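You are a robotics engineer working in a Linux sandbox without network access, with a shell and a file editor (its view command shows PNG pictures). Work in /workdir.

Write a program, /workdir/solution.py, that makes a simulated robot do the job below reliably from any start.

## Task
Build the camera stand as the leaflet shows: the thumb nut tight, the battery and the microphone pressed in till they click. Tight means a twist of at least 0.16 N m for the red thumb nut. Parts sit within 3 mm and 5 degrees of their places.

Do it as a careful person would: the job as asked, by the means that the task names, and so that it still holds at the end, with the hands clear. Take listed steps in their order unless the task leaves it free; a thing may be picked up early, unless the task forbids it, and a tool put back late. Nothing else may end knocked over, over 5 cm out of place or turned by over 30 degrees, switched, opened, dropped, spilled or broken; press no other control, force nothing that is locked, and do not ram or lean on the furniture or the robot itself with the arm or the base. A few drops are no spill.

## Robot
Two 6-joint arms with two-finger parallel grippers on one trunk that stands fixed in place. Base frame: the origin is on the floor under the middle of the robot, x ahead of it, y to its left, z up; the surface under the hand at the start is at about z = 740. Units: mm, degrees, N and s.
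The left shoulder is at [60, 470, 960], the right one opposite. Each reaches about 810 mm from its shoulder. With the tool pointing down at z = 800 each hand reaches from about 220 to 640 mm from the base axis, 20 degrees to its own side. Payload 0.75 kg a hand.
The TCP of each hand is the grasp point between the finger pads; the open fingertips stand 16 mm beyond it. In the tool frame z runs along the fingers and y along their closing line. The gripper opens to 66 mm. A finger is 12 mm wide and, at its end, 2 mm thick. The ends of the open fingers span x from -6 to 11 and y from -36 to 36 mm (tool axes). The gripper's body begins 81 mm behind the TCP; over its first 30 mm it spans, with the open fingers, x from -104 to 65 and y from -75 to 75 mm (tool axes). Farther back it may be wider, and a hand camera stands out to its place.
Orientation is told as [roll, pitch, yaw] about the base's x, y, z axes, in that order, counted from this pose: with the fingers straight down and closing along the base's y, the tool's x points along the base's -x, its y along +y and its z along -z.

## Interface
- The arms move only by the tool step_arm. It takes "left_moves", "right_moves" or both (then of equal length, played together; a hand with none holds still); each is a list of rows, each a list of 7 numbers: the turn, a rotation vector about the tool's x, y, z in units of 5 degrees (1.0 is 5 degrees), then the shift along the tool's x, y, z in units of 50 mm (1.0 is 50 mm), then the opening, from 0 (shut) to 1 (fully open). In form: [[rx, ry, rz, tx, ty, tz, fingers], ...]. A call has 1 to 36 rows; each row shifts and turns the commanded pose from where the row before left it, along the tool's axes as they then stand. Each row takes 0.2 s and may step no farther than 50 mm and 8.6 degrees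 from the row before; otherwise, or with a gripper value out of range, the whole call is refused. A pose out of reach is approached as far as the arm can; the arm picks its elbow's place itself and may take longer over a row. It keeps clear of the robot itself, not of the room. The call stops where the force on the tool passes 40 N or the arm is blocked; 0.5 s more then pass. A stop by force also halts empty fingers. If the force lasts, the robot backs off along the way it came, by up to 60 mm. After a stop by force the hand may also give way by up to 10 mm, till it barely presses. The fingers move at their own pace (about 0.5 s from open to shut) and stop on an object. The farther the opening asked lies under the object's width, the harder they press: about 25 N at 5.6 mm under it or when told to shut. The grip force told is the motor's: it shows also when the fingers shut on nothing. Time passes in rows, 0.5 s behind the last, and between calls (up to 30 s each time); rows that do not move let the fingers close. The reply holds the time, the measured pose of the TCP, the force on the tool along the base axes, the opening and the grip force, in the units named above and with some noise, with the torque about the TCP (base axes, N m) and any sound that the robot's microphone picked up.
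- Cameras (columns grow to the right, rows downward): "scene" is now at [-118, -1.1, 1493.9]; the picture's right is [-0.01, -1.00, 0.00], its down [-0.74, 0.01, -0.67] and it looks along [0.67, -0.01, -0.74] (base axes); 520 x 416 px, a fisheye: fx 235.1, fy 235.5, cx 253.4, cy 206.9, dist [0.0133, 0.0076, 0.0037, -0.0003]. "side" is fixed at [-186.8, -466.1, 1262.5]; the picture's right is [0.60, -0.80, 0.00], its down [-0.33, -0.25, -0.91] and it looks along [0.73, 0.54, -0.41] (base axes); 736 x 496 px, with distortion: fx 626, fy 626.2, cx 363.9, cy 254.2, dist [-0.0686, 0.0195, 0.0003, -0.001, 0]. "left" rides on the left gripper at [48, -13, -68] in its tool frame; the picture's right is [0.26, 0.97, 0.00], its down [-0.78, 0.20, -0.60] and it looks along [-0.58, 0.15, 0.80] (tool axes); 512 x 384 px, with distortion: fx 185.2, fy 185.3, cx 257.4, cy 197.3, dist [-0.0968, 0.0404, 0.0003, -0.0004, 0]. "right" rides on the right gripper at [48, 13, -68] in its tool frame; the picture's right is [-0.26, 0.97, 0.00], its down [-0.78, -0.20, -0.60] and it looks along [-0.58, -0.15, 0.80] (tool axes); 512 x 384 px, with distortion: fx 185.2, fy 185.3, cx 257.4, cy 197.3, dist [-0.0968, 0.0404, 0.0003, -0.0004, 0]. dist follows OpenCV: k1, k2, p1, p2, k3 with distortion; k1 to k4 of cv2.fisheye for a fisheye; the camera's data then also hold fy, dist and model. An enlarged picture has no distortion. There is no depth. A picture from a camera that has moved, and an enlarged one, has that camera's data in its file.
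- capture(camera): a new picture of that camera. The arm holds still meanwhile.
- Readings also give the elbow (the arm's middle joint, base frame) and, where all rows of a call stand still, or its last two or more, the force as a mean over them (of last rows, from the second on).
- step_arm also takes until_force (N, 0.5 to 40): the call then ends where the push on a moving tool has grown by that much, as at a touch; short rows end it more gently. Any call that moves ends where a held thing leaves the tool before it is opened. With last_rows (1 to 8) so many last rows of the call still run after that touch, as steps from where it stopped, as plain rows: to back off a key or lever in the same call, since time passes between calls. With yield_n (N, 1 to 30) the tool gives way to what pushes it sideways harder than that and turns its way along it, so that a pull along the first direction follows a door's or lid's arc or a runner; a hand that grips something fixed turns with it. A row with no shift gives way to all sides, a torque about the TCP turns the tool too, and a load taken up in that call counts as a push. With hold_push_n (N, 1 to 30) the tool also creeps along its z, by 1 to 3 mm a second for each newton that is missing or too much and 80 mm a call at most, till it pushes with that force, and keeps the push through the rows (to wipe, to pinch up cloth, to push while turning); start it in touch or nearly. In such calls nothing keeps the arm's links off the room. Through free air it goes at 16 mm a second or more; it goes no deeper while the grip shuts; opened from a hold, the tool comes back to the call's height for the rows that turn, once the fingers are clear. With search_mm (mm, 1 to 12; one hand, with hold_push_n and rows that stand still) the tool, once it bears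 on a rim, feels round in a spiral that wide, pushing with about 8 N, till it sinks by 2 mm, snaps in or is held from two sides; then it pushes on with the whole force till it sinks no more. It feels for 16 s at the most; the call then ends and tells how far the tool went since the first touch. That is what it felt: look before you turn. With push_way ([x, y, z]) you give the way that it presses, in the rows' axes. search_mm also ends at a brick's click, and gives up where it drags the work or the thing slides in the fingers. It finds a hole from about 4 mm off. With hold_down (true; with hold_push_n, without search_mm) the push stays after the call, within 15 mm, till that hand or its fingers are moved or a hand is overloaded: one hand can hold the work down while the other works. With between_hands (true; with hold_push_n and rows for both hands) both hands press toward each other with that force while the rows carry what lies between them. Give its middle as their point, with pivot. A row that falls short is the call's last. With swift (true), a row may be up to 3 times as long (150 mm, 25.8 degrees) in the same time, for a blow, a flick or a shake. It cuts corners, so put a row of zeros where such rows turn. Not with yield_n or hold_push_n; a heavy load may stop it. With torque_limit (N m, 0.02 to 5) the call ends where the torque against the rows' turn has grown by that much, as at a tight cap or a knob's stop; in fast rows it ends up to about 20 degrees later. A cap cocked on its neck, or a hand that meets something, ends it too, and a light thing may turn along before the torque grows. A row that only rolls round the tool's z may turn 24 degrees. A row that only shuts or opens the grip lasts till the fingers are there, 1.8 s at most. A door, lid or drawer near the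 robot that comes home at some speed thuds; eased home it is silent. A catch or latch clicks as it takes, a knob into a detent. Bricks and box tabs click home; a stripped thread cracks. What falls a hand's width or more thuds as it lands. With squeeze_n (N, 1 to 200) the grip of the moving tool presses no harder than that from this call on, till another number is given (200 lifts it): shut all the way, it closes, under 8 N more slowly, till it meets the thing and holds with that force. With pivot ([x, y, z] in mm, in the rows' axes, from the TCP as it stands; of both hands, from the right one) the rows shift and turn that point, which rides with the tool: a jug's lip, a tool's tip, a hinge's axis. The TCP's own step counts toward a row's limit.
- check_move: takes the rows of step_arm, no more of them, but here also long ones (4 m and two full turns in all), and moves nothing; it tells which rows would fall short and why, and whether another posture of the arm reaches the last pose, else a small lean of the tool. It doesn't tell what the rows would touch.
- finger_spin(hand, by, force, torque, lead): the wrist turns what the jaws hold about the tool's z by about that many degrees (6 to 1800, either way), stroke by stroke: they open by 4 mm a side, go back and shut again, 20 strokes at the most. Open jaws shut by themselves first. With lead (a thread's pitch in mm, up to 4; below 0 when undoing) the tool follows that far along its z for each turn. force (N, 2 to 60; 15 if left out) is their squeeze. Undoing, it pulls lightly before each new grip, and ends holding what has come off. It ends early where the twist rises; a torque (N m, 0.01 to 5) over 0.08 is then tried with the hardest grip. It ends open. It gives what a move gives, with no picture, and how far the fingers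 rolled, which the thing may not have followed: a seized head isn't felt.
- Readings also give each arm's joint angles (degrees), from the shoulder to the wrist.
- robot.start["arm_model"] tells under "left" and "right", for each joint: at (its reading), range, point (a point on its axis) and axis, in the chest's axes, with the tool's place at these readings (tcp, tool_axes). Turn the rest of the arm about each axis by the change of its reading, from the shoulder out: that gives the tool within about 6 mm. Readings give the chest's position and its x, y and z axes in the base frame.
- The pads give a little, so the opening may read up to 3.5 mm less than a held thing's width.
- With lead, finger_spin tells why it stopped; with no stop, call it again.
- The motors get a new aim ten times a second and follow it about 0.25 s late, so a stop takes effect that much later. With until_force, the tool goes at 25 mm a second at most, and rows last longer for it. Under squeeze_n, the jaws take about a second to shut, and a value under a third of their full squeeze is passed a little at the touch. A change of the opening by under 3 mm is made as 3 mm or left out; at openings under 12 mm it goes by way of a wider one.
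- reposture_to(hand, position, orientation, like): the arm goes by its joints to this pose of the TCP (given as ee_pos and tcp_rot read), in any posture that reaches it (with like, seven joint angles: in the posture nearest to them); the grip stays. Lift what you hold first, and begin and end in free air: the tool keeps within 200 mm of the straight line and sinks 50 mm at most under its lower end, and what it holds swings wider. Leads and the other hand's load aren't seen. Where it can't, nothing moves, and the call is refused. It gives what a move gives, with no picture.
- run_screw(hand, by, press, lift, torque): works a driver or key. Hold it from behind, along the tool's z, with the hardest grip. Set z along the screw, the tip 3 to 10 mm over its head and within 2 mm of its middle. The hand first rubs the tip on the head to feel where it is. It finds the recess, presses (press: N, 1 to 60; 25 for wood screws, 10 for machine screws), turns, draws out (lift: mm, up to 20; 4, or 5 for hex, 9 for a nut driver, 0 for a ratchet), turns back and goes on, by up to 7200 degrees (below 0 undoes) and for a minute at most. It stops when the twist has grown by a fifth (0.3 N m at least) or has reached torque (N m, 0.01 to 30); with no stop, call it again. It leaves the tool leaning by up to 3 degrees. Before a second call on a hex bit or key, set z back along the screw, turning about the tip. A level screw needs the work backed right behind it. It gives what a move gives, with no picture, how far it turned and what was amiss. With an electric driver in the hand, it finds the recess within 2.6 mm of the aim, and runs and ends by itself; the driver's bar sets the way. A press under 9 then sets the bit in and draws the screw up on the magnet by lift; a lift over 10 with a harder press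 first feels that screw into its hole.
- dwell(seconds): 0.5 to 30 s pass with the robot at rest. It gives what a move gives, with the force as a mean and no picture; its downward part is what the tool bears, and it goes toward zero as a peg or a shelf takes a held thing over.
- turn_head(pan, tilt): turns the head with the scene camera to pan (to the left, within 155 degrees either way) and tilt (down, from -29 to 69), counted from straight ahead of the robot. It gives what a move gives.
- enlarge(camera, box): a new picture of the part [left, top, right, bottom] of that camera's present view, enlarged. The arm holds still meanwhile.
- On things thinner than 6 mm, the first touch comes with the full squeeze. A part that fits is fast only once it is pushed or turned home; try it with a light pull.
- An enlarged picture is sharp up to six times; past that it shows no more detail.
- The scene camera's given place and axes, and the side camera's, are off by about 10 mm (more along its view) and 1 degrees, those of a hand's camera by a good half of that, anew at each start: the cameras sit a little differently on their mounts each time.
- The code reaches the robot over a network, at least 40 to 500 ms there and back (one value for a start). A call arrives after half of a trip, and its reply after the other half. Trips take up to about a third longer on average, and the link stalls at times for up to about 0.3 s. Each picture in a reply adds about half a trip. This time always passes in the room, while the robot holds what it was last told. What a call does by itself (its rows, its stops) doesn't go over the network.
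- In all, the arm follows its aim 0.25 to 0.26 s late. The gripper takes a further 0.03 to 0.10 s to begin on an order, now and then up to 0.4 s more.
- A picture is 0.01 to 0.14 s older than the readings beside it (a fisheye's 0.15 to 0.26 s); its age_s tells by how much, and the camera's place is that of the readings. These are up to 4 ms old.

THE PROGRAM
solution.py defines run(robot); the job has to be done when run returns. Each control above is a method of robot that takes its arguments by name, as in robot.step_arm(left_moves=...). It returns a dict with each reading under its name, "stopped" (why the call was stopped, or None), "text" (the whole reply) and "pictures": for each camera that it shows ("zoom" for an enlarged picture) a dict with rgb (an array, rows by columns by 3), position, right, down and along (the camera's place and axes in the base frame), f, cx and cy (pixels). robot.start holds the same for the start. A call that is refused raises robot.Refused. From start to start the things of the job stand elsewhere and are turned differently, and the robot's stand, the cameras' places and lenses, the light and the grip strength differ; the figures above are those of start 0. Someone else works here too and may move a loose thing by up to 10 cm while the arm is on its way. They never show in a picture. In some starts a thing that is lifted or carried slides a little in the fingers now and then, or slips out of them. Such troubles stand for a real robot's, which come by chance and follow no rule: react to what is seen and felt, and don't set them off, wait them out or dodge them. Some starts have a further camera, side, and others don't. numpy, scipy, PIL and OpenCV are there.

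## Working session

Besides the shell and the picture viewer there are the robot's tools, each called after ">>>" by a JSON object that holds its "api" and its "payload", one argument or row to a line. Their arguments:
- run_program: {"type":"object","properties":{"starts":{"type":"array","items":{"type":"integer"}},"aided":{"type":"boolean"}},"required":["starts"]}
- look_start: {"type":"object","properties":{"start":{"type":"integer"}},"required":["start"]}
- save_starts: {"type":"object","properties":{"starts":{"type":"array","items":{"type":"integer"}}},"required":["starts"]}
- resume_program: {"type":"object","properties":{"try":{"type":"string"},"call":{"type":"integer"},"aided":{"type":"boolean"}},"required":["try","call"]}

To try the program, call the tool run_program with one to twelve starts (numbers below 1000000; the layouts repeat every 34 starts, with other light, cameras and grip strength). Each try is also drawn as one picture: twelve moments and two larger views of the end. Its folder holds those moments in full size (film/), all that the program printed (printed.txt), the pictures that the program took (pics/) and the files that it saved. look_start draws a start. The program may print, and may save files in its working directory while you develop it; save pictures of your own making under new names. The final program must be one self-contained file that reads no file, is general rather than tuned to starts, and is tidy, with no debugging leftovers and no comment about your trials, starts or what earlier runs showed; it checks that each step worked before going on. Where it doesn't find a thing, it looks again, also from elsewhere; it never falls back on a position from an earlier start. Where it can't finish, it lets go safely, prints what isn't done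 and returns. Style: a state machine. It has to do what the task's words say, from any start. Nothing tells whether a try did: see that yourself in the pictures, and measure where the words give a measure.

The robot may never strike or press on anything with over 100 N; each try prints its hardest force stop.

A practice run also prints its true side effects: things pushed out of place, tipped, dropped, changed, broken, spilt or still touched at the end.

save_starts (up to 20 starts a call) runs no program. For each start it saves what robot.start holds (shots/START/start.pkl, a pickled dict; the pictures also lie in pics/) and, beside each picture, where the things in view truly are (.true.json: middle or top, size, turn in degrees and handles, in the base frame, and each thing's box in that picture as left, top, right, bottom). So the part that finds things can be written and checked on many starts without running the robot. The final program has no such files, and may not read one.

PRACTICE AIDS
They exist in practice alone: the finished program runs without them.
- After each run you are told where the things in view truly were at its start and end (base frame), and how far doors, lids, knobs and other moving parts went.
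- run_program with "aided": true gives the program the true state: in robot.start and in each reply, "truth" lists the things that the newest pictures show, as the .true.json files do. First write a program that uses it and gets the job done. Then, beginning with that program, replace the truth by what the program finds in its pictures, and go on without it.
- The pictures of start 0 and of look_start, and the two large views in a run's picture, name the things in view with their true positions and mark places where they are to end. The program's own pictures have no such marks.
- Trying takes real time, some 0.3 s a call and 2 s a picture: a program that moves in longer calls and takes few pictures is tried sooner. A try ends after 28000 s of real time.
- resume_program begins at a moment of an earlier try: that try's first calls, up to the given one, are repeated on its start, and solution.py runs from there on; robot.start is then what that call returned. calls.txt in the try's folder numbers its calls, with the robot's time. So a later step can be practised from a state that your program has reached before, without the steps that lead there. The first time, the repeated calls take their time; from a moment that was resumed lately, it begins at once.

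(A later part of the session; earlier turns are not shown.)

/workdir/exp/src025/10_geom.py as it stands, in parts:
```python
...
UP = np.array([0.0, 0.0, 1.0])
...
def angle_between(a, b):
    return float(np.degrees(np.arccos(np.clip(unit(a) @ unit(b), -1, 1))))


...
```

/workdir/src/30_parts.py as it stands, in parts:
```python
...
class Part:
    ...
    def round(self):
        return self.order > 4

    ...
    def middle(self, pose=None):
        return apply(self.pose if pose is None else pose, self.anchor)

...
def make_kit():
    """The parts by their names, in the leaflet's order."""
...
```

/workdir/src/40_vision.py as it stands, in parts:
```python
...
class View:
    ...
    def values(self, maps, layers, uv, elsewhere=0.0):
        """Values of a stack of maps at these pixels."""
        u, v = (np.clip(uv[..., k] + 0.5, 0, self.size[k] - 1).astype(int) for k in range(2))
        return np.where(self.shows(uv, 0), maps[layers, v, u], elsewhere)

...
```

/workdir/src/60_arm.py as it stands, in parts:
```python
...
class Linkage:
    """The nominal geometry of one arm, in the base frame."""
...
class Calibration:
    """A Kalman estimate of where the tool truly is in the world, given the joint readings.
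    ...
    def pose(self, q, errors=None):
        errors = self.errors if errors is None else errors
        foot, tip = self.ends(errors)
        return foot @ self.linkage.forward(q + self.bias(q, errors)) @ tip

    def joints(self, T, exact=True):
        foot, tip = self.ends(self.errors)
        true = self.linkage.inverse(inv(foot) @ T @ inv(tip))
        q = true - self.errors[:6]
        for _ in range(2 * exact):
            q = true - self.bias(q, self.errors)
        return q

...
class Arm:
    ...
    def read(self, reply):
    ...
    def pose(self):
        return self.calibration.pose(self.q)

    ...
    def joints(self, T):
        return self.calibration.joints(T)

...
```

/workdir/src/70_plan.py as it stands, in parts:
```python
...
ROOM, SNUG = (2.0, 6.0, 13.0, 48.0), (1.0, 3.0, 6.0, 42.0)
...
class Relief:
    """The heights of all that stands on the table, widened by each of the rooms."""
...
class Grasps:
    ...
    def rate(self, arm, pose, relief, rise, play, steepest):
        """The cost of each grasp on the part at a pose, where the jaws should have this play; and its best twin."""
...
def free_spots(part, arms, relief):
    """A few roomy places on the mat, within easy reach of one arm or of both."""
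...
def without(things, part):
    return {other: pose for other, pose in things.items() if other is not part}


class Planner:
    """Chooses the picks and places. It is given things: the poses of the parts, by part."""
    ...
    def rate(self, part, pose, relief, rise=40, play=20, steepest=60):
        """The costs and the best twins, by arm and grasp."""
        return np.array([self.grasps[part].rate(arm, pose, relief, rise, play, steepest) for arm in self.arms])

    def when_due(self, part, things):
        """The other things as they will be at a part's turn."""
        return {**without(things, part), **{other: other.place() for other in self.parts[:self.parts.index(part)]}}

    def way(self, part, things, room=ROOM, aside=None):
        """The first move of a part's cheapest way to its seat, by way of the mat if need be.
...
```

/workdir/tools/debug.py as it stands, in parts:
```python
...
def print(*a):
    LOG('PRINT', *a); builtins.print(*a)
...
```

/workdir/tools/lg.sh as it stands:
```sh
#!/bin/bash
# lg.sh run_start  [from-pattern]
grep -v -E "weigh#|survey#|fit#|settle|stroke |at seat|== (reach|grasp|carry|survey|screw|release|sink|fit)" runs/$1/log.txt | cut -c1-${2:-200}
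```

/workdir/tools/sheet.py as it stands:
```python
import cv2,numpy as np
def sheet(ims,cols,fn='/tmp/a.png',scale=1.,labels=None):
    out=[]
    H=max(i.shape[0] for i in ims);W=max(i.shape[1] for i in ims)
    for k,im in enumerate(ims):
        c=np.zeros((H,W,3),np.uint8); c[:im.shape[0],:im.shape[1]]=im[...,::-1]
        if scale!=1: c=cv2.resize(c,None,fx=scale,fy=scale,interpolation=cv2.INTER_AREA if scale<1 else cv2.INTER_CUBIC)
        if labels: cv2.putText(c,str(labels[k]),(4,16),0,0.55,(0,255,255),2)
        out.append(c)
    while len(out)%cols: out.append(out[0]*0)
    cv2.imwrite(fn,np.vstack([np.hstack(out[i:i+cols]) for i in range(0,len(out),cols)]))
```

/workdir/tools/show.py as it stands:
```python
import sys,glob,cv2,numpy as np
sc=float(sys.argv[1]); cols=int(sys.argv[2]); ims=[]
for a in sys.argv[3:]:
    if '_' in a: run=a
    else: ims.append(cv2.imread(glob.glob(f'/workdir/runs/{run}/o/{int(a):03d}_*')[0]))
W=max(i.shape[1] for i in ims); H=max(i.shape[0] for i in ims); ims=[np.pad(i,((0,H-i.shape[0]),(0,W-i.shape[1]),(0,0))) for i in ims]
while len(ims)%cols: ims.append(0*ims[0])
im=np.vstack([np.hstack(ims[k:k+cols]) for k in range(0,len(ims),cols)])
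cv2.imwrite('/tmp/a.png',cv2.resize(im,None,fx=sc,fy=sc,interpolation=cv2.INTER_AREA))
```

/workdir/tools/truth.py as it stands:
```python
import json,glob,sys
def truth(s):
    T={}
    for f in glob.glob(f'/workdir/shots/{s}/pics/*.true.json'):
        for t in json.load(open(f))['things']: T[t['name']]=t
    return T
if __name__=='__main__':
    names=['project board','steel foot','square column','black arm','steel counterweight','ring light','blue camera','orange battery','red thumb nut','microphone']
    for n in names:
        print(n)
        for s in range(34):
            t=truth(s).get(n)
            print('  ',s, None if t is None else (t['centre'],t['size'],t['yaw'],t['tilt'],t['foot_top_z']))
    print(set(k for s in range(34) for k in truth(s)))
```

>>> {"api": "run_program", "payload": {
  "starts": [34,36,37,39,42,7,13,22]
}}

```text
start 34: the program ran to its end; ended at 1631 s after 794 calls; force stops 0; side effects: none; picture: runs/028_start34/film.png
truly, at the start (base frame, mm): square column middle [598.0, 372.0, 836.0], turned -90.0 degrees; black arm middle [521.0, 245.0, 767.0], turned 0.0 degrees; steel counterweight middle [411.0, -259.0, 761.0], turned -30.0 degrees; ring light middle [562.0, -237.0, 758.0], turned -85.0 degrees; blue camera middle [339.0, 10.0, 761.0], turned 144.0 degrees; orange battery middle [427.0, 361.0, 762.0], turned -17.0 degrees; red thumb nut middle [703.0, -187.0, 747.0], turned 23.0 degrees; microphone middle [612.0, -90.0, 761.0], turned 179.0 degrees; steel foot middle [518.0, 13.0, 771.0], turned -90.0 degrees; project board middle [523.0, 10.0, 759.0], turned -90.0 degrees
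truly, at the end (base frame, mm): square column middle [518.0, 54.0, 846.0], turned 0.0 degrees; black arm middle [518.0, 2.0, 916.0], turned -90.0 degrees; steel counterweight middle [518.0, 114.0, 921.0], turned -89.0 degrees; ring light middle [518.0, -57.0, 913.0], turned -155.0 degrees; blue camera middle [519.0, -58.0, 912.0], turned -90.0 degrees; orange battery middle [518.0, 117.0, 772.0], turned 90.0 degrees; red thumb nut middle [518.0, 53.0, 929.0], turned -14.0 degrees; microphone middle [519.0, -59.0, 950.0], turned -92.0 degrees
seated ['foot', 'batt', 'colu', 'arm', 'thum', 'coun', 'ring', 'came', 'micr'] tries [0, 2, 1, 1, 3, 2, 1, 1, 1] real 2143

start 36: the program ran to its end; ended at 2458 s after 891 calls; force stops 0; side effects: none; picture: runs/028_start36/film.png
truly, at the start (base frame, mm): square column middle [548.0, 372.0, 836.0], turned -90.0 degrees; black arm middle [471.0, 245.0, 767.0], turned 0.0 degrees; steel counterweight middle [462.0, -397.0, 757.0], turned 53.0 degrees; ring light middle [643.0, -328.0, 756.0], turned -8.0 degrees; blue camera middle [294.0, -56.0, 761.0], turned -104.0 degrees; orange battery middle [355.0, 366.0, 762.0], turned -134.0 degrees; red thumb nut middle [471.0, -188.0, 756.0], turned -112.0 degrees; microphone middle [627.0, -73.0, 756.0], turned 51.0 degrees; steel foot middle [468.0, 13.0, 771.0], turned -90.0 degrees; project board middle [473.0, 10.0, 759.0], turned -90.0 degrees
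truly, at the end (base frame, mm): square column middle [468.0, 54.0, 846.0], turned 180.0 degrees; black arm middle [469.0, 2.0, 916.0], turned -90.0 degrees; steel counterweight middle [468.0, 114.0, 921.0], turned 87.0 degrees; ring light middle [469.0, -57.0, 913.0], turned 48.0 degrees; blue camera middle [469.0, -57.0, 912.0], turned 90.0 degrees; orange battery middle [468.0, 117.0, 772.0], turned -90.0 degrees; red thumb nut middle [468.0, 53.0, 929.0], turned 166.0 degrees; microphone middle [628.0, -74.0, 756.0], turned 49.0 degrees
No hand can bring the microphone to its place from where it seems to lie.
No hand can bring the microphone to its place from where it seems to lie.
No hand can bring the microphone to its place from where it seems to lie.
Setback: the jaws do not hold the microphone.
No hand can bring the microphone to its place from where it seems to lie.
Setback: the microphone is not to be seen.
No hand can bring the microphone to its place from where it seems to lie.
No hand can bring the microphone to its place from where it seems to lie.
No hand can bring the microphone to its place from where it seems to lie.
Setback: the microphone is not to be seen.
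No hand can bring the microphone to its place from where it seems to lie.
Not done: the microphone is not fitted.
seated ['foot', 'batt', 'colu', 'arm', 'thum', 'coun', 'ring', 'came'] tries [0, 1, 1, 1, 2, 2, 1, 1, 17] real 2805

start 37: the program ran to its end; ended at 1596 s after 724 calls; force stops 0; side effects: none; picture: runs/028_start37/film.png
truly, at the start (base frame, mm): square column middle [548.0, 472.0, 836.0], turned -90.0 degrees; black arm middle [471.0, 345.0, 767.0], turned 0.0 degrees; steel counterweight middle [527.0, -310.0, 752.0], turned 17.0 degrees; ring light middle [535.0, -115.0, 758.0], turned -90.0 degrees; blue camera middle [269.0, -106.0, 761.0], turned 82.0 degrees; orange battery middle [350.0, 459.0, 762.0], turned -116.0 degrees; red thumb nut middle [352.0, -204.0, 756.0], turned -89.0 degrees; microphone middle [657.0, -209.0, 752.0], turned 74.0 degrees; steel foot middle [468.0, 113.0, 771.0], turned -90.0 degrees; project board middle [473.0, 110.0, 759.0], turned -90.0 degrees
truly, at the end (base frame, mm): square column middle [469.0, 154.0, 846.0], turned -90.0 degrees; black arm middle [469.0, 102.0, 916.0], turned -90.0 degrees; steel counterweight middle [469.0, 214.0, 921.0], turned -102.0 degrees; ring light middle [468.0, 43.0, 913.0], turned -113.0 degrees; blue camera middle [469.0, 42.0, 912.0], turned -90.0 degrees; orange battery middle [469.0, 217.0, 772.0], turned -90.0 degrees; red thumb nut middle [469.0, 153.0, 929.0], turned -36.0 degrees; microphone middle [469.0, 41.0, 950.0], turned -56.0 degrees
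Setback: the battery is not where it was.
seated ['foot', 'batt', 'colu', 'arm', 'thum', 'coun', 'ring', 'came', 'micr'] tries [0, 2, 1, 1, 3, 2, 1, 2, 1] real 1900

start 39: the program ran to its end; ended at 1637 s after 678 calls; force stops 0; side effects: none; picture: runs/028_start39/film.png
truly, at the start (base frame, mm): square column middle [548.0, 522.0, 836.0], turned -90.0 degrees; black arm middle [471.0, 395.0, 767.0], turned 0.0 degrees; steel counterweight middle [554.0, -248.0, 757.0], turned -76.0 degrees; ring light middle [639.0, -138.0, 756.0], turned 86.0 degrees; blue camera middle [601.0, 187.0, 770.0], turned -170.0 degrees; orange battery middle [288.0, 340.0, 753.0], turned -72.0 degrees; red thumb nut middle [296.0, -48.0, 747.0], turned -169.0 degrees; microphone middle [385.0, -49.0, 770.0], turned 108.0 degrees; steel foot middle [468.0, 163.0, 771.0], turned -90.0 degrees; project board middle [473.0, 160.0, 759.0], turned -90.0 degrees
truly, at the end (base frame, mm): square column middle [469.0, 204.0, 846.0], turned -90.0 degrees; black arm middle [469.0, 152.0, 916.0], turned -90.0 degrees; steel counterweight middle [469.0, 264.0, 921.0], turned 119.0 degrees; ring light middle [469.0, 93.0, 913.0], turned 113.0 degrees; blue camera middle [469.0, 92.0, 912.0], turned -90.0 degrees; orange battery middle [469.0, 267.0, 772.0], turned -90.0 degrees; red thumb nut middle [469.0, 202.0, 929.0], turned 109.0 degrees; microphone middle [469.0, 91.0, 950.0], turned 108.0 degrees
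seated ['foot', 'batt', 'colu', 'arm', 'thum', 'coun', 'ring', 'came', 'micr'] tries [0, 1, 1, 1, 2, 2, 1, 1, 1] real 2027

start 42: the program ran to its end; ended at 1459 s after 656 calls; force stops 0; side effects: none; picture: runs/028_start42/film.png
truly, at the start (base frame, mm): square column middle [548.0, 472.0, 836.0], turned -90.0 degrees; black arm middle [471.0, 345.0, 767.0], turned 0.0 degrees; steel counterweight middle [313.0, -136.0, 758.0], turned -45.0 degrees; ring light middle [535.0, -115.0, 758.0], turned -90.0 degrees; blue camera middle [348.0, 105.0, 770.0], turned -134.0 degrees; orange battery middle [360.0, 481.0, 762.0], turned 69.0 degrees; red thumb nut middle [504.0, -361.0, 747.0], turned -23.0 degrees; microphone middle [368.0, -250.0, 761.0], turned -108.0 degrees; steel foot middle [468.0, 113.0, 771.0], turned -90.0 degrees; project board middle [473.0, 110.0, 759.0], turned -90.0 degrees
truly, at the end (base frame, mm): square column middle [469.0, 154.0, 846.0], turned -90.0 degrees; black arm middle [469.0, 102.0, 916.0], turned -90.0 degrees; steel counterweight middle [469.0, 214.0, 921.0], turned -8.0 degrees; ring light middle [469.0, 43.0, 913.0], turned -104.0 degrees; blue camera middle [470.0, 42.0, 912.0], turned 90.0 degrees; orange battery middle [469.0, 217.0, 772.0], turned 90.0 degrees; red thumb nut middle [468.0, 153.0, 929.0], turned 76.0 degrees; microphone middle [470.0, 41.0, 950.0], turned -103.0 degrees
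seated ['foot', 'batt', 'colu', 'arm', 'thum', 'coun', 'ring', 'came', 'micr'] tries [0, 1, 1, 1, 4, 1, 1, 1, 1] real 1845

start 7: the program ran to its end; ended at 1754 s after 807 calls; force stops 0; side effects: none; picture: runs/028_start7/film.png
truly, at the start (base frame, mm): square column middle [598.0, 372.0, 836.0], turned -90.0 degrees; black arm middle [423.0, 315.0, 767.0], turned -94.0 degrees; steel counterweight middle [378.0, -277.0, 761.0], turned 13.0 degrees; ring light middle [591.0, -197.0, 758.0], turned -84.0 degrees; blue camera middle [343.0, 44.0, 761.0], turned -180.0 degrees; orange battery middle [711.0, 322.0, 753.0], turned 171.0 degrees; red thumb nut middle [348.0, -339.0, 747.0], turned 38.0 degrees; microphone middle [628.0, -364.0, 761.0], turned -5.0 degrees; steel foot middle [518.0, 13.0, 771.0], turned -90.0 degrees; project board middle [523.0, 10.0, 759.0], turned -90.0 degrees
truly, at the end (base frame, mm): square column middle [518.0, 54.0, 846.0], turned 0.0 degrees; black arm middle [519.0, 2.0, 916.0], turned -90.0 degrees; steel counterweight middle [518.0, 114.0, 921.0], turned 89.0 degrees; ring light middle [519.0, -57.0, 913.0], turned -73.0 degrees; blue camera middle [520.0, -58.0, 912.0], turned -90.0 degrees; orange battery middle [518.0, 117.0, 772.0], turned 90.0 degrees; red thumb nut middle [518.0, 53.0, 929.0], turned 120.0 degrees; microphone middle [520.0, -59.0, 950.0], turned -78.0 degrees
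seated ['foot', 'batt', 'colu', 'arm', 'thum', 'coun', 'ring', 'came', 'micr'] tries [0, 2, 1, 1, 2, 2, 1, 1, 1] real 2322

start 13: the program ran to its end; ended at 1545 s after 639 calls; force stops 0; side effects: none; picture: runs/028_start13/film.png
truly, at the start (base frame, mm): square column middle [548.0, 422.0, 836.0], turned -90.0 degrees; black arm middle [387.0, 316.0, 767.0], turned 178.0 degrees; steel counterweight middle [512.0, -412.0, 752.0], turned -118.0 degrees; ring light middle [498.0, -177.0, 758.0], turned 74.0 degrees; blue camera middle [346.0, 47.0, 770.0], turned 29.0 degrees; orange battery middle [463.0, 434.0, 762.0], turned -136.0 degrees; red thumb nut middle [353.0, -140.0, 756.0], turned 86.0 degrees; microphone middle [671.0, -341.0, 752.0], turned 164.0 degrees; steel foot middle [468.0, 63.0, 771.0], turned -90.0 degrees; project board middle [473.0, 60.0, 759.0], turned -90.0 degrees
truly, at the end (base frame, mm): square column middle [469.0, 104.0, 846.0], turned 90.0 degrees; black arm middle [470.0, 52.0, 916.0], turned -89.0 degrees; steel counterweight middle [469.0, 164.0, 921.0], turned 109.0 degrees; ring light middle [470.0, -7.0, 913.0], turned -9.0 degrees; blue camera middle [471.0, -7.0, 912.0], turned 91.0 degrees; orange battery middle [469.0, 167.0, 772.0], turned 90.0 degrees; red thumb nut middle [469.0, 102.0, 929.0], turned 144.0 degrees; microphone middle [471.0, -9.0, 950.0], turned 168.0 degrees
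seated ['foot', 'batt', 'colu', 'arm', 'thum', 'coun', 'ring', 'came', 'micr'] tries [0, 1, 1, 1, 2, 2, 1, 1, 1] real 1846

start 22: the program ran to its end; ended at 2122 s after 1070 calls; force stops 1, the hardest at 44 N; side effects: none; picture: runs/028_start22/film.png
truly, at the start (base frame, mm): square column middle [548.0, 422.0, 836.0], turned -90.0 degrees; black arm middle [386.0, 450.0, 767.0], turned -119.0 degrees; steel counterweight middle [569.0, -349.0, 757.0], turned 39.0 degrees; ring light middle [524.0, -156.0, 758.0], turned 2.0 degrees; blue camera middle [294.0, -234.0, 761.0], turned -76.0 degrees; orange battery middle [291.0, 213.0, 753.0], turned -13.0 degrees; red thumb nut middle [305.0, 41.0, 747.0], turned -25.0 degrees; microphone middle [432.0, -305.0, 761.0], turned -70.0 degrees; steel foot middle [468.0, 63.0, 771.0], turned -90.0 degrees; project board middle [473.0, 60.0, 759.0], turned -90.0 degrees
truly, at the end (base frame, mm): square column middle [550.0, 421.0, 836.0], turned -90.0 degrees; black arm middle [389.0, 449.0, 767.0], turned -119.0 degrees; steel counterweight middle [570.0, -351.0, 757.0], turned 38.0 degrees; ring light middle [525.0, -157.0, 758.0], turned 2.0 degrees; blue camera middle [294.0, -234.0, 761.0], turned -76.0 degrees; orange battery middle [420.0, 254.0, 762.0], turned -136.0 degrees; red thumb nut middle [305.0, 41.0, 747.0], turned -25.0 degrees; microphone middle [430.0, -307.0, 761.0], turned -159.0 degrees
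Setback: the battery does not click.
Setback: the battery does not click.
Setback: the battery does not click.
Setback: the battery does not click.
Setback: the battery does not click.
Setback: the battery does not click.
Setback: the battery does not click.
Setback: the battery does not click.
Setback: the battery does not click.
Setback: the battery does not click.
Setback: the battery does not click.
Setback: the battery does not click.
Setback: the battery does not click.
Setback: the left arm was stopped: stopped in row 3 (left hand): the force on the tool passed its limit at 44 N (the readings are from after the stop); the commanded pose is now the measured one.
Setback: the battery does not click.
Setback: the battery does not click.
Not done: the battery is not fitted.
Not done: the column is not fitted.
Not done: the arm is not fitted.
Not done: the thumb nut is not fitted.
Not done: the counterweight is not fitted.
Not done: the ring light is not fitted.
Not done: the camera is not fitted.
Not done: the microphone is not fitted.
seated ['foot'] tries [0, 16, 0, 0, 0, 0, 0, 0, 0] real 2604
```

```bash
cd /workdir; tools/lg.sh 028_start22 230 | head -50; for s in 34 36 37 39 42 7 13; do grep "stroke " runs/028_start$s/log.txt | tail -1 | cut -c1-220; grep -E "move thumb" runs/028_start$s/log.txt | tail -1 | cut -c1-120; done
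```

```text
   0.0    7 == start  call None
  19.0   25 == calibrate  call 5
  84.0   72   mount [  3.87  -5.27 -11.28   0.66  -0.02  -0.3 ] errors [ 0.5  0.3  0.   0.  -1.1 -2.3  0.  -0.1  0.  -0.   0.4  0.   7.2 -6.4 -7.3 -0.2  0.2 -0.3 -0.  -0.1 -0.  -0.  -0.   0. ]
  84.0   72   mount [ 11.37   2.38 -11.    -0.17   0.02   0.17] errors [-0.5  0.1  0.3  0.1 -0.3  1.   0.  -0.1 -0.1  0.  -0.6  0.   1.3 -9.3 -1.8 -0.   0.2 -0.3 -0.1  0.1 -0.   0.  -0.   0. ]
  84.0   79   find ring light 0.93 [  50.7 -216.1    9.5] t0.5 y1
  84.0  119   find arm 0.68 [-61.6 434.    9.5] t0.4 y-119
  84.0  124   find camera 0.57 [-178.7 -293.3    0.2] t2.1 y105
  84.0  139   find battery 0.77 [-195.1  154.4   13.2] t89.7 y78
  84.0  140   find thumb nut 0.82 [-167.9  -20.6    0. ] t0.1 y-3
  84.0  189   find microphone 0.70 [ -30.5 -393.6   20.8] t89.9 y-67
  84.0  207   find counterweight 0.80 [  95.7 -406.1    5.7] t15.5 y-0
  84.0  207 == plan battery call 16
  84.0  217   move battery left cost 4.2  w 56 final tilts 35 55 [38. 44. 92. 16. 78. 22.] [  18.   43.   99.   80.   53. -131.]
 150.0  271   held: off [-2.3 -1.2 31.5 -0.   0.5 -0.5] target moved [-0.1 -0.5 -0.1 -0.  -0.   0. ] grip [-0.9  0.2  0.3 -0.  -0.2  0. ] w 55.0
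 156.4  280   held: off [-0.2  0.2 14.5 -0.  -0.3 -0.1] target moved [-0.1 -0.  -0.1 -0.   0.   0. ] grip [-0.8 -0.   0.2  0.  -0.2  0. ] w 55.0
 168.4  293     lower z 13.5 10.4 9.6 8.3 6.7 5.3 3.2 0.7 0.4 0.5 0.2 | Fz 3 1 3 1 2 3 7 10 15
 168.4  293       end [ 0.5 -0.1  0.2] [-0.6  0.   0.1] F [-14.3   8.8  15.2] M [0.14 0.08 0.14] w 55.0
 168.4  293 == press battery call 41
 170.8  298     force l [-8.8  5.  25. ] tips at [ -4.4 100.5  34.8]
 172.0  300     force l [-7.7  5.3 29.3] tips at [ -4.3 100.5  34.6]
 173.2  302     force l [-7.8  3.  32.2] tips at [ -4.2 100.5  34.3]
 174.3  304     force l [-4.5  2.5 36.6] tips at [ -4.3 100.6  33.9]
 176.7  306     press z 0.2 0.3 0.0 -0.1 -0.4 -0.7 -0.4 | Fz 14 18 25 29 32 37 1
 176.7  306       end [ 0.5  0.4 -0.4] [ 1.3 -0.1 -0.7] F [-3.   0.6  0.6] M [ 0.02 -0.15  0.17] w 55.0
 176.7  306 PRINT Setback: the battery does not click.
 176.7  306 == recover battery call 48
 192.1  324   held: off [36.8 20.1  0.9  0.8 -0.7  0.5] target moved [0. 0. 0. 0. 0. 0.] grip [-0.1  0.6 -0.7  0.2 -1.1 -0.2] w 55.0
 192.1  324 == lay battery call 52
 201.3  337     lower z 0.5 0.4 0.2 | Fz 1 7 10
 201.3  337       end [5.3 1.6 0.2] [-0.1 -0.2 -0.5] F [ 0.1  1.2 10. ] M [-0.12  0.08 -0.12] w 55.0
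 217.2  354 == plan battery call 63
 217.2  366   move battery left cost 4.9  w 56 final tilts 35 55 [14. 49. 79. 24. 81. 37.] [  18.   43.   99.   80.   53. -130.]
 264.6  407   held: off [-3.1  0.5 33.2  0.2  0.4 -0.1] target moved [-0.  -0.6 -0.1 -0.  -0.   0. ] grip [-0.9  0.   0.7  0.3  0.1 -0. ] w 55.0
 275.0  415   held: off [ 0.4 -0.1 12.   0.1  0.5  0.3] target moved [ 0.1 -0.1 -0.1 -0.   0.  -0.1] grip [-0.7  0.2  1.2  0.4  0.1 -0. ] w 55.0
 286.4  427     force l [-13.6   8.6  18.6] tips at [ -4.3 100.9  35.5]
 287.4  427     lower z 11.9 8.8 7.7 6.8 5.7 4.1 1.3 0.4 0.4 0.2 0.1 | Fz 3 3 3 3 2 7 10 13 19
 287.4  427       end [ 0.8 -0.5  0.1] [-0.7  0.1 -0.3] F [-13.6   8.6  18.6] M [ 0.37 -0.07  0.2 ] w 55.0
 287.4  427 == press battery call 89
 290.9  434     force l [-5.1  2.4 27.2] tips at [ -4.3 101.   35.2]
 292.1  435     force l [-8.2  2.2 31.4] tips at [ -4.3 101.   35. ]
 293.3  437     force l [-4.2  1.9 35.3] tips at [ -4.2 101.1  34.2]
 295.6  438     press z 0.1 0.1 -0.0 -0.2 -0.3 -1.1 -0.8 | Fz 14 17 23 27 31 35 -2
 295.6  438       end [ 0.6  0.2 -0.8] [ 1.2 -0.2 -1.2] F [ 3.  -0.7 -2.5] M [ 0.19 -0.05  0.09] w 55.0
 295.6  438 PRINT Setback: the battery does not click.
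 295.6  438 == recover battery call 96
 311.1  451   held: off [35.5 20.6  3.7  1.  -0.5  0.1] target moved [0. 0. 0. 0. 0. 0.] grip [-0.3  0.4 -1.3 -0.1 -0.9 -0.4] w 55.0
 311.1  451 == lay battery call 100
 320.8  460     lower z 0.4 0.3 0.3 0.5 0.4 | Fz 3 6 8 12 11
 320.8  460       end [4.6 1.6 0.4] [-0.1  0.1 -0.5] F [-1.7  2.4 11.3] M [-0.23  0.06 -0.1 ] w 55.0
 336.7  475 == plan battery call 112
1065.0 1385     stroke 0>-12 xyz [-0.7  2.1  0.5] [-0.1  2.7  0.8] w 28.8 Mz 26 41 27 41 44 at [ 1.4  3.6  5.9  8.7 11.1]
 662.8  840   move thumb nut left cost -4.6  w 30 final tilts 40 40 [ 55.  51.  40. -41.  79.  78.] [ 55.  51.  40. -41.
 911.8 1152     stroke 30>-10 xyz [-0.9  0.2  2. ] [0.8 2.8 2.3] w 28.5 Mz 11 15 11 17 14 11 12 2 5 18 20 26 28 33 34 33 at [28.5 31.1 33.4 35.8 37.9]
 527.4  692   move thumb nut left cost -4.9  w 30 final tilts 25 25 [ 55.  49.  37. -26.  89.  79.] [ 55.  49.  37. -26.
 943.0 1094     stroke 175>0 xyz [-1.4  0.7 -2.6] [ 1.   2.6 -1.7] w 28.5 Mz 2 4 7 6 2 4 10 6 7 7 8 5 6 5 5 4 13 11 17 17 20 25 28 29 at [163.9 166.  168.4 170.8 173.3]
 616.0  730   move thumb nut left cost -5.8  w 30 final tilts 0 0 [ 38.  34.  61.  -1.  86. 163.] [ 38.  34.  61.  -1.  
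 946.7 1145     stroke 90>0 xyz [-1.3  0.7 -2.5] [-0.3  1.4 -2. ] w 28.9 Mz 6 8 8 4 9 4 3 6 1 9 5 5 5 8 8 6 14 17 16 23 23 26 28 30 at [78.6 81.  83.5 86.1 88.4]
 574.7  724   move thumb nut left cost -5.8  w 30 final tilts 5 5 [ 32.  24.  78.   2.  73. 163.] [ 32.  24.  78.   2.  
 985.1 1201     stroke 145>2 xyz [ 0.3  0.1 -0. ] [2.2 1.3 1.4] w 28.5 Mz 3 6 10 11 3 6 10 2 2 7 4 8 9 2 5 2 7 10 7 15 23 24 23 29 at [131.8 134.2 136.3 138.6 141.1]
 629.0  745   move thumb nut left cost -5.8  w 30 final tilts 10 10 [ 38.  25.  77.   1.  67. 165.] [ 38.  25.  77.   1.
1063.9 1376     stroke 10>-12 xyz [-0.1  1.   2.7] [1.1 2.4 3.1] w 28.5 Mz 21 14 28 30 24 38 37 39 36 at [11.6 13.9 16.2 18.6 21.5]
 650.0  837   move thumb nut left cost -4.6  w 30 final tilts 40 40 [ 54.  52.  37. -40.  81.  73.] [ 54.  52.  37. -40.
 949.0 1100     stroke 120>-2 xyz [-1.4  0.3 -3.1] [ 0.5  2.5 -1.1] w 28.5 Mz 5 7 8 7 3 5 5 6 4 4 1 5 8 9 8 9 11 15 18 20 20 23 27 27 at [110.9 113.3 115.9 118.  120.4]
 587.7  699   move thumb nut left cost -5.8  w 30 final tilts 0 0 [ 41.  44.  44.   2.  94. 161.] [ 41.  44.  44.   2.  
```

```bash
cd /workdir && grep -n -E "microphone" runs/028_start36/log.txt | grep -v -E "== (survey|search|reach)" | cut -c1-200 | head -60
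```

```text
29:  86.8  225   find microphone 0.51 [127.5 -70.5  21.4] t101.0 y-51
30:  86.8  244   find microphone 0.56 [128.2 -69.9  20.7] t99.9 y-55
72: 225.0  374   weigh#0 microphone 0.50 [127.9 -70.5  20. ] t99.4 y-56 moved 1.0 0.5
111: 328.5  485   weigh#0 microphone 0.50 [128.  -70.4  20. ] t99.5 y-56 moved 0.9 0.6
150: 419.1  588   weigh#0 microphone 0.04 [127.  -73.7  20.5] t99.9 y-55 moved 4.0 2.4
237: 933.2 1178   weigh#0 microphone 0.05 [127.  -73.8  20.6] t100.1 y-54 moved 4.1 2.4
262:1008.1 1259   weigh#0 microphone 0.08 [127.  -73.2  20.2] t99.6 y-54 moved 3.6 2.0
303:1122.4 1421   weigh#0 microphone 0.15 [127.8 -70.6  19.9] t99.1 y-57 moved 1.1 1.1
338:1234.8 1546   weigh#0 microphone 0.11 [126.5 -72.3  18.8] t98.4 y-58 moved 3.5 2.5
373:1353.3 1696   weigh#0 microphone 0.00 [128.2 -69.9  20.7] t99.9 y-55 moved 0.0 0.0
376:1353.3 1697 == plan microphone call 485
377:1353.3 1698 PRINT No hand can bring the microphone to its place from where it seems to lie.
380:1373.6 1715   find microphone 0.58 [129.7 -69.8  20.8] t100.6 y-39
388:1390.4 1731   weigh#0 microphone 0.00 [129.7 -69.8  20.8] t100.6 y-39 moved 0.0 0.0
391:1390.4 1732 == plan microphone call 490
392:1390.4 1733 PRINT No hand can bring the microphone to its place from where it seems to lie.
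395:1410.5 1754   find microphone 0.59 [128.9 -69.8  21.1] t100.4 y-31
403:1429.0 1779   weigh#0 microphone 0.00 [128.9 -69.8  21.1] t100.4 y-31 moved 0.0 0.0
406:1429.0 1780 == plan microphone call 495
407:1429.0 1782 PRINT No hand can bring the microphone to its place from where it seems to lie.
410:1446.0 1813   find microphone 0.38 [  92.9 -518.6   -1.2] t44.3 y-65
418:1462.3 1837   weigh#0 microphone 0.00 [  92.7 -518.6   -1.5] t44.6 y-65 moved 0.4 0.3
419:1462.3 1867   find microphone 0.26 [-231.8 -462.1   12.8] t91.1 y-69
420:1462.3 1888   find microphone 0.28 [-240.7 -455.5   18.7] t97.8 y-101
423:1462.3 1888 == plan microphone call 498
424:1462.3 1900   move microphone right cost 6.5  w 16 final tilts 40 70 [ -21.   26.  134.   24.   61. -119.] [27. 34. 88. 88. 60. 65.]
427:1514.8 1917   weigh#148 microphone 0.13 [-223.6 -459.6    4.2] t91.7 y-51 moved 22.7 13.5
429:1514.8 1917   weigh#150 microphone 0.16 [-248.  -456.3   11.9] t90.0 y106 moved 0.0 0.0
431:1521.5 1923   weigh#152 microphone 0.20 [-244.  -452.9   12.3] t91.4 y-125 moved 5.3 1.6
433:1521.5 1923   weigh#154 microphone 0.24 [-236.5 -450.9   11.9] t89.9 y98 moved 0.0 0.0
435:1526.0 1926 == grasp microphone call 504
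436:1527.5 1927 PRINT Setback: the jaws do not hold the microphone.
437:1527.5 1927 == recover microphone call 505
445:1540.6 1981   find microphone 0.24 [ -4.5 -84.2  25.1] t82.1 y85
446:1540.6 2004   find microphone 0.26 [-28.6 -81.8  30.7] t89.9 y73
449:1540.6 2005 == plan microphone call 509
450:1540.6 2006 PRINT No hand can bring the microphone to its place from where it seems to lie.
453:1592.1 2029   find microphone 0.17 [ 197.4 -139.9   18.5] t96.8 y-115
455:1607.7 2045   find microphone 0.09 [ 101.  -405.3   21.9] t90.0 y100
457:1631.5 2065   find microphone 0.22 [ 33.2 453.8   2.8] t52.0 y21
459:1643.7 2082   find microphone 0.18 [261.1 240.7   9.7] t88.6 y-4
461:1673.7 2110   find microphone 0.08 [  94.6 -340.9   35. ] t103.8 y76
463:1705.5 2135   find microphone 0.15 [140.1 -28.3  15.1] t58.7 y66
465:1733.3 2158   find microphone 0.10 [ -91.3 -375.5   19.2] t89.9 y134
467:1756.3 2179   find microphone 0.13 [-80.6 424.   30.7] t110.3 y-42
469:1784.2 2200   find microphone 0.29 [-263.9  -40.4    2.8] t52.7 y176
471:1814.8 2224   find microphone 0.19 [-221.6   71.7   12.3] t89.9 y71
473:1844.9 2243   find microphone 0.12 [  82.  -330.4   14.2] t81.5 y-132
475:1869.4 2262   find microphone 0.09 [ 72.4 331.3  21.2] t89.9 y153
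476:1869.4 2262 PRINT Setback: the microphone is not to be seen.
477:1869.4 2262 == recover microphone call 553
485:1885.2 2278   weigh#0 microphone 0.15 [-23.3 -80.8  33.4] t91.2 y-86 moved 6.1 3.7
486:1885.2 2297   find microphone 0.24 [172.7  41.6  32.7] t103.7 y-159
487:1885.2 2316   find microphone 0.23 [ 10.3 -81.4  30.6] t89.9 y69
490:1885.2 2317 == plan microphone call 555
491:1885.2 2319 PRINT No hand can bring the microphone to its place from where it seems to lie.
494:1932.6 2339   find microphone 0.25 [ 22.4 -79.8  33.6] t90.1 y85
496:1946.7 2352   find microphone 0.15 [-113.1 -471.3   -1.1] t46.5 y132
498:1969.4 2374   find microphone 0.14 [ -5.1 456.7   7. ] t57.1 y166
500:1982.4 2392   find microphone 0.24 [108.5 529.3  12.8] t89.8 y117
```

```bash
cd /workdir && sed -n 30,66p runs/028_start22/log.txt | grep -E "fit#|weigh#" | cut -c1-120; grep -n "fit#" runs/028_start36/log.txt | sed -n '/^37[0-9]\|^38[0-9]/p' | cut -c1-100; ls runs/028_start36/o | sed -n '140,147p'; ls runs/028_start22/pics | head -50 | tail -22
```

```text
 124.4  239   fit#18 hand[ 1.5 -2.6  1.  -0.5 -0.1 -0. ] foot[-0.2  0.1  0.   0.  -0.   0. ] brd 0.88/0.69 foot 0.36/0.3
 124.4  241   weigh#19 battery 0.80 [-194.6  155.4   13.8] t89.7 y78 moved 1.2 1.5
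 124.4  242   fit#20 hand[-0.   0.1 -0.5  0.1 -0.1 -0. ] part[ 0.2  0.   0.1 -0.2 -0.2 -0.3] batt 0.90/0.87
 124.4  242   weigh#21 battery 0.81 [-194.7  155.6   13. ] t89.7 y77 moved 0.0 0.0
 130.0  248   fit#22 hand[ 0.3 -0.4  0.4  0.1 -0.2 -0. ] foot[ 0.3  0.1 -0.  -0.   0.   0. ] brd 0.85/0.01 foot 0.32/0.1
 130.0  250   weigh#23 battery 0.63 [-194.8  155.6   13.8] t89.3 y78 moved 0.8 0.7
 130.0  250   fit#24 hand[ 0.  -0.1 -0.6  0.  -0.   0. ] part[ 0.2 -0.2  0.2 -0.2 -0.4 -0.1] batt 0.90/0.88
 130.0  251   weigh#25 battery 0.64 [-194.8  155.7   13.1] t89.6 y77 moved 0.0 0.0
 150.0  271   fit#26 hand[-1.  -1.6 -0.5 -0.3  0.2 -0.4] scene[ 0.1  0.3 -0.1 -0.   0.1 -0. ] foot[-0.1 -0.5 -0.1 -0.  -
 156.4  280   fit#27 hand[-0.2 -0.1  0.1  0.1  0.1  0. ] scene[ 0.1  0.4 -0.1 -0.   0.1 -0. ] foot[-0.2 -0.6 -0.1 -0.   
 192.1  324   fit#28 hand[-0.1 -1.1 -0.3 -0.1  0.2  0.2] foot[-0.1  0.4  0.   0.  -0.   0. ] grip[ 0.2  0.7  0.2  0.5 -0
379:1373.6 1711   fit#141 hand[ 0.4  1.   0.6 -0.1  0.1  0. ] foot[-0.5 -0.3 -0.   0.   0.  -0. ] co
140_survey.jpg
141_fit.jpg
142_survey.jpg
143_fit.jpg
144_survey.jpg
145_fit.jpg
146_survey.jpg
147_fit.jpg
023_zoom.json
023_zoom.png
030_zoom.json
030_zoom.png
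031_zoom.json
031_zoom.png
034_zoom.json
034_zoom.png
035_zoom.json
035_zoom.png
038_zoom.json
038_zoom.png
039_zoom.json
039_zoom.png
043_zoom.json
043_zoom.png
044_zoom.json
044_zoom.png
045_zoom.json
045_zoom.png
051_zoom.json
051_zoom.png
```

View /workdir/runs/028_start36/film.png

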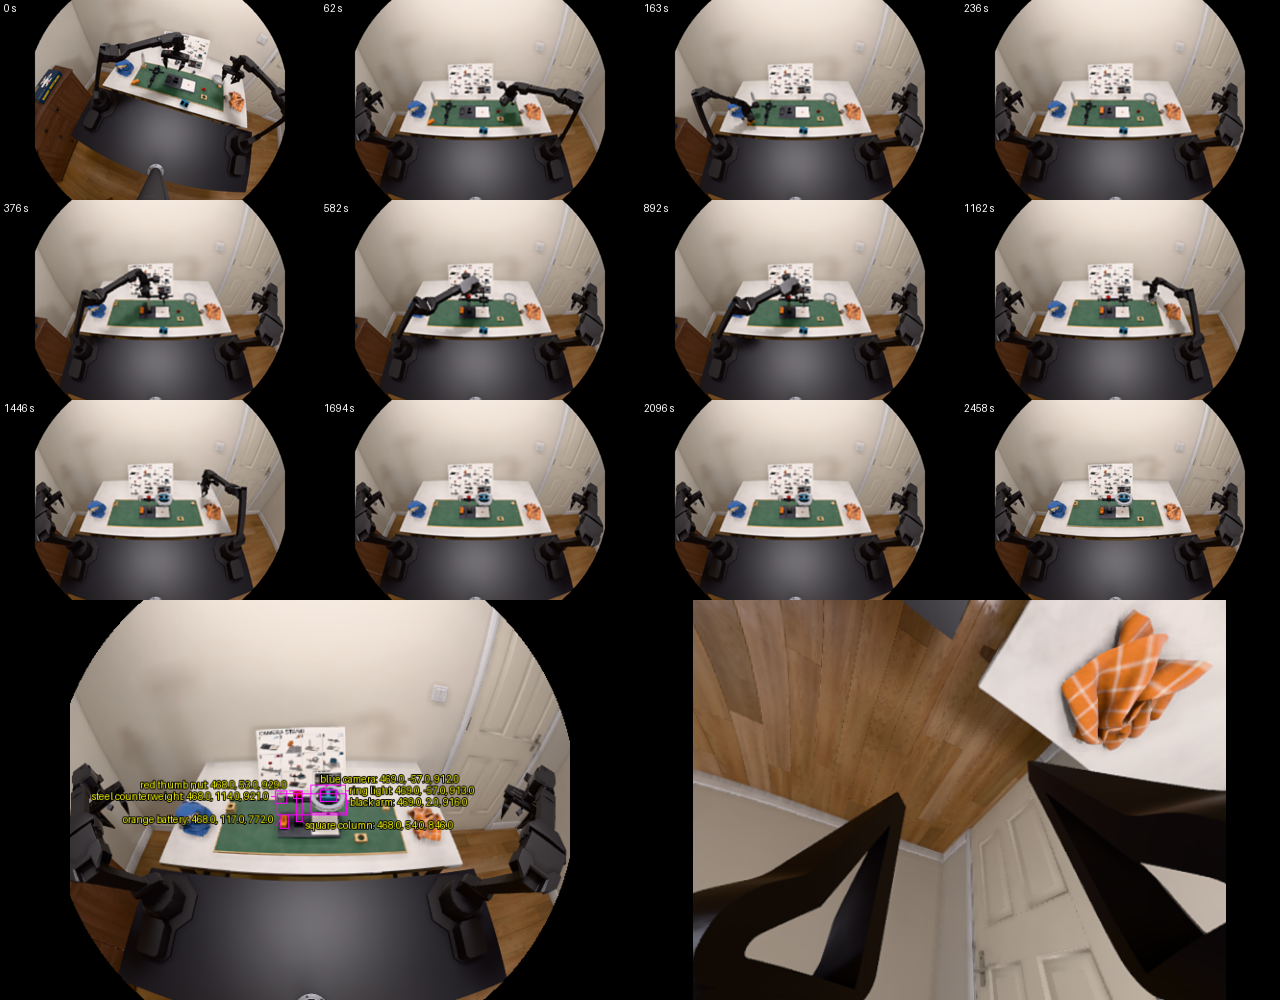

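```bash
cd /workdir && python3 tools/show.py 0.8 1 028_start22 18 26 28
```

```text
(no output)
```

View /tmp/a.png

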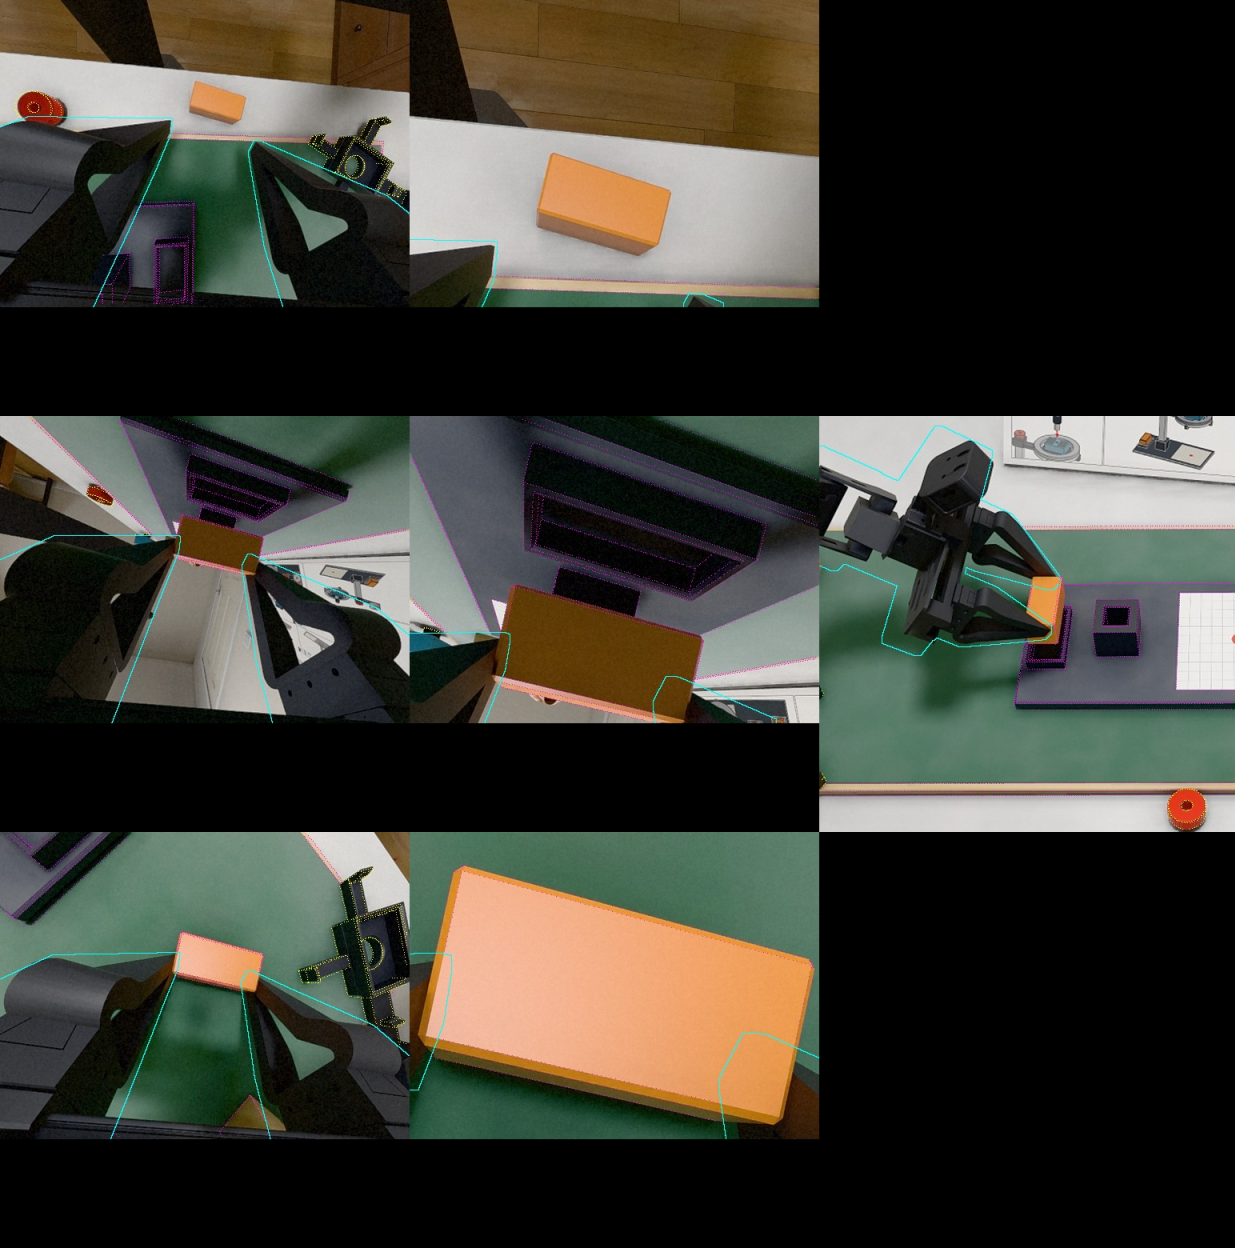

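```bash
cd /workdir && cat tools/dev.py | head -30; ls runs/028_start36/s | head -30; cat > tools/st.py <<'E'
exec(open('/workdir/tools/dev.py').read())
class A(Arm):
    def __init__(s,side): s.side=side; s.linkage=Linkage(side); s.calibration=Calibration(s.linkage)
def load(f):
    st=pickle.load(open(f,'rb')); kit=make_kit(); arms=[A(-1),A(1)]
    for n,v in st['kit'].items(): kit[n].pose,kit[n].seated,kit[n].threaded=v
    for a,d,c in zip(arms,st['arms'],st['cal']): a.__dict__.update(d); a.calibration.base,a.calibration.errors,a.calibration.doubt=c
    return st,kit,Planner(list(kit.values()),arms),{p:p.pose for p in kit.values() if p.pose is not None}
def desc(m):
    if m is None or not np.isfinite(m.cost): return None
    a,b=m.part.pose@m.grasp,m.target@m.grasp
    return '%s %s c%.1f w%s %s t%.0f>%.0f %s %s'%(m.part.name,m.arm.name,m.cost,m.width,'final' if m.final else 'relay%s'%m.target[:3,3].round(),angle_between(a[:3,2],-UP),angle_between(b[:3,2],-UP),m.arm.joints(a).round(),'snug'*(m.room==SNUG))
E
cat > /tmp/t11.py <<'E'
exec(open('/workdir/tools/st.py').read())
import glob
for f in sorted(glob.glob('runs/028_start36/s/*plan*'))[:8]:
    st,kit,PL,th=load(f); p=kit['microphone']; print(f[-20:],p.middle().round())
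    for room in (ROOM,SNUG):
        now,later=(PL.rate(p,th[p],Relief(o,room),p.rise,steepest=75)[:,0].min() for o in (without(th,p),PL.when_due(p,th)))
        print('   now %.1f later %.1f'%(now,later),desc(PL.way(p,th,room,aside=free_spots(p,PL.arms,Relief(th)))))
E
export OMP_NUM_THREADS=1; python3 /tmp/t11.py
```

```text
import sys,glob,pickle,json,time,os
sys.path.insert(0,'/workdir/tools')
from sheet import sheet
from truth import truth
for _f in sorted(glob.glob('/workdir/src/*.py')): exec(compile(open(_f).read(),_f,'exec'))
np.set_printoptions(precision=2,suppress=True,linewidth=170)
def told(p):
    R=np.c_[p['right'],p['down'],p['along']]; U,_,V=np.linalg.svd(R); return frame(U@V,p['position'])
def pinhole(p):
    if 'dist' not in p: return p
    K=np.array([[p['f'],0,p['cx']-.5],[0,p['fy'],p['cy']-.5],[0,0,1]]); N=K.copy(); N[0,0]=N[1,1]=175
    h,w=p['rgb'].shape[:2]
    m=cv2.initUndistortRectifyMap(K,np.array(p['dist']),None,N,(w,h),cv2.CV_32FC1)
    q=dict(p); q['rgb']=cv2.remap(p['rgb'],*m,cv2.INTER_CUBIC); q['f']=175; q.pop('dist'); return q
def overlay(v,bodies,gamma=0.6,scale=1,col=(255,0,255),crop=None):
    im=(255*(v.rgb/255.)**gamma).astype(np.uint8)
    e=cv2.morphologyEx(v.hidden,cv2.MORPH_GRADIENT,np.ones((2,2),np.uint8)); im[e>0]=(0,255,255)
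    if scale!=1: im=cv2.resize(im,None,fx=scale,fy=scale,interpolation=cv2.INTER_CUBIC)
    for b in bodies:
        o=Outline(v,b,bodies,np.zeros(3),5000)
        for u in (o.uv+.5)*scale-.5:
            im[int(round(u[1])),int(round(u[0]))]=col
    return im
def plot(panels,W=1400,H=170,out='/tmp/a.png'):
    ims=[]
    for series in panels:
        im=np.full((H,W,3),255,np.uint8); lo=min(np.min(s) for s in series); hi=max(np.max(s) for s in series)+1e-6
        Y=lambda v:H-8-(v-lo)/(hi-lo)*(H-16)
        cv2.line(im,(0,int(Y(0))),(W,int(Y(0))),(200,200,200)); cv2.line(im,(0,H-1),(W,H-1),(0,0,0))
        for s,c in zip(series,((220,0,0),(0,0,220),(0,150,0),(0,0,0),(200,0,200))):
0038_plan_batt.pkl
0054_fit_batt.pkl
0077_press_batt.pkl
0090_plan_colu.pkl
0106_fit_colu.pkl
0150_plan_arm.pkl
0167_fit_arm.pkl
0200_plan_thum.pkl
0218_fit_thum.pkl
0235_start_thread_thum.pkl
0239_take_nut_thum.pkl
0245_screw_thum.pkl
0281_screw_thum.pkl
0312_screw_thum.pkl
0347_screw_thum.pkl
0383_screw_thum.pkl
0451_plan_coun.pkl
0482_plan_coun.pkl
0500_fit_coun.pkl
0538_plan_ring.pkl
0556_fit_ring.pkl
0588_plan_came.pkl
0612_fit_came.pkl
0644_plan_micr.pkl
0644_search_micr.pkl
0654_plan_micr.pkl
0654_search_micr.pkl
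0664_plan_micr.pkl
0664_search_micr.pkl
0673_plan_micr.pkl
s/0038_plan_batt.pkl [168. -91.  13.]
   now inf later inf None
   now inf later inf None
s/0090_plan_colu.pkl [168. -91.  13.]
   now inf later inf None
   now inf later inf None
/s/0150_plan_arm.pkl [168. -91.  13.]
   now inf later inf None
   now inf later inf None
s/0200_plan_thum.pkl [168. -91.  13.]
   now inf later inf None
   now inf later inf None
s/0451_plan_coun.pkl [168. -91.  13.]
   now inf later inf None
   now inf later inf None
s/0482_plan_coun.pkl [168. -91.  13.]
   now inf later inf None
   now inf later inf None
s/0538_plan_ring.pkl [168. -91.  13.]
   now inf later inf None
   now inf later inf None
s/0588_plan_came.pkl [168. -91.  13.]
   now inf later inf None
   now inf later inf None
```

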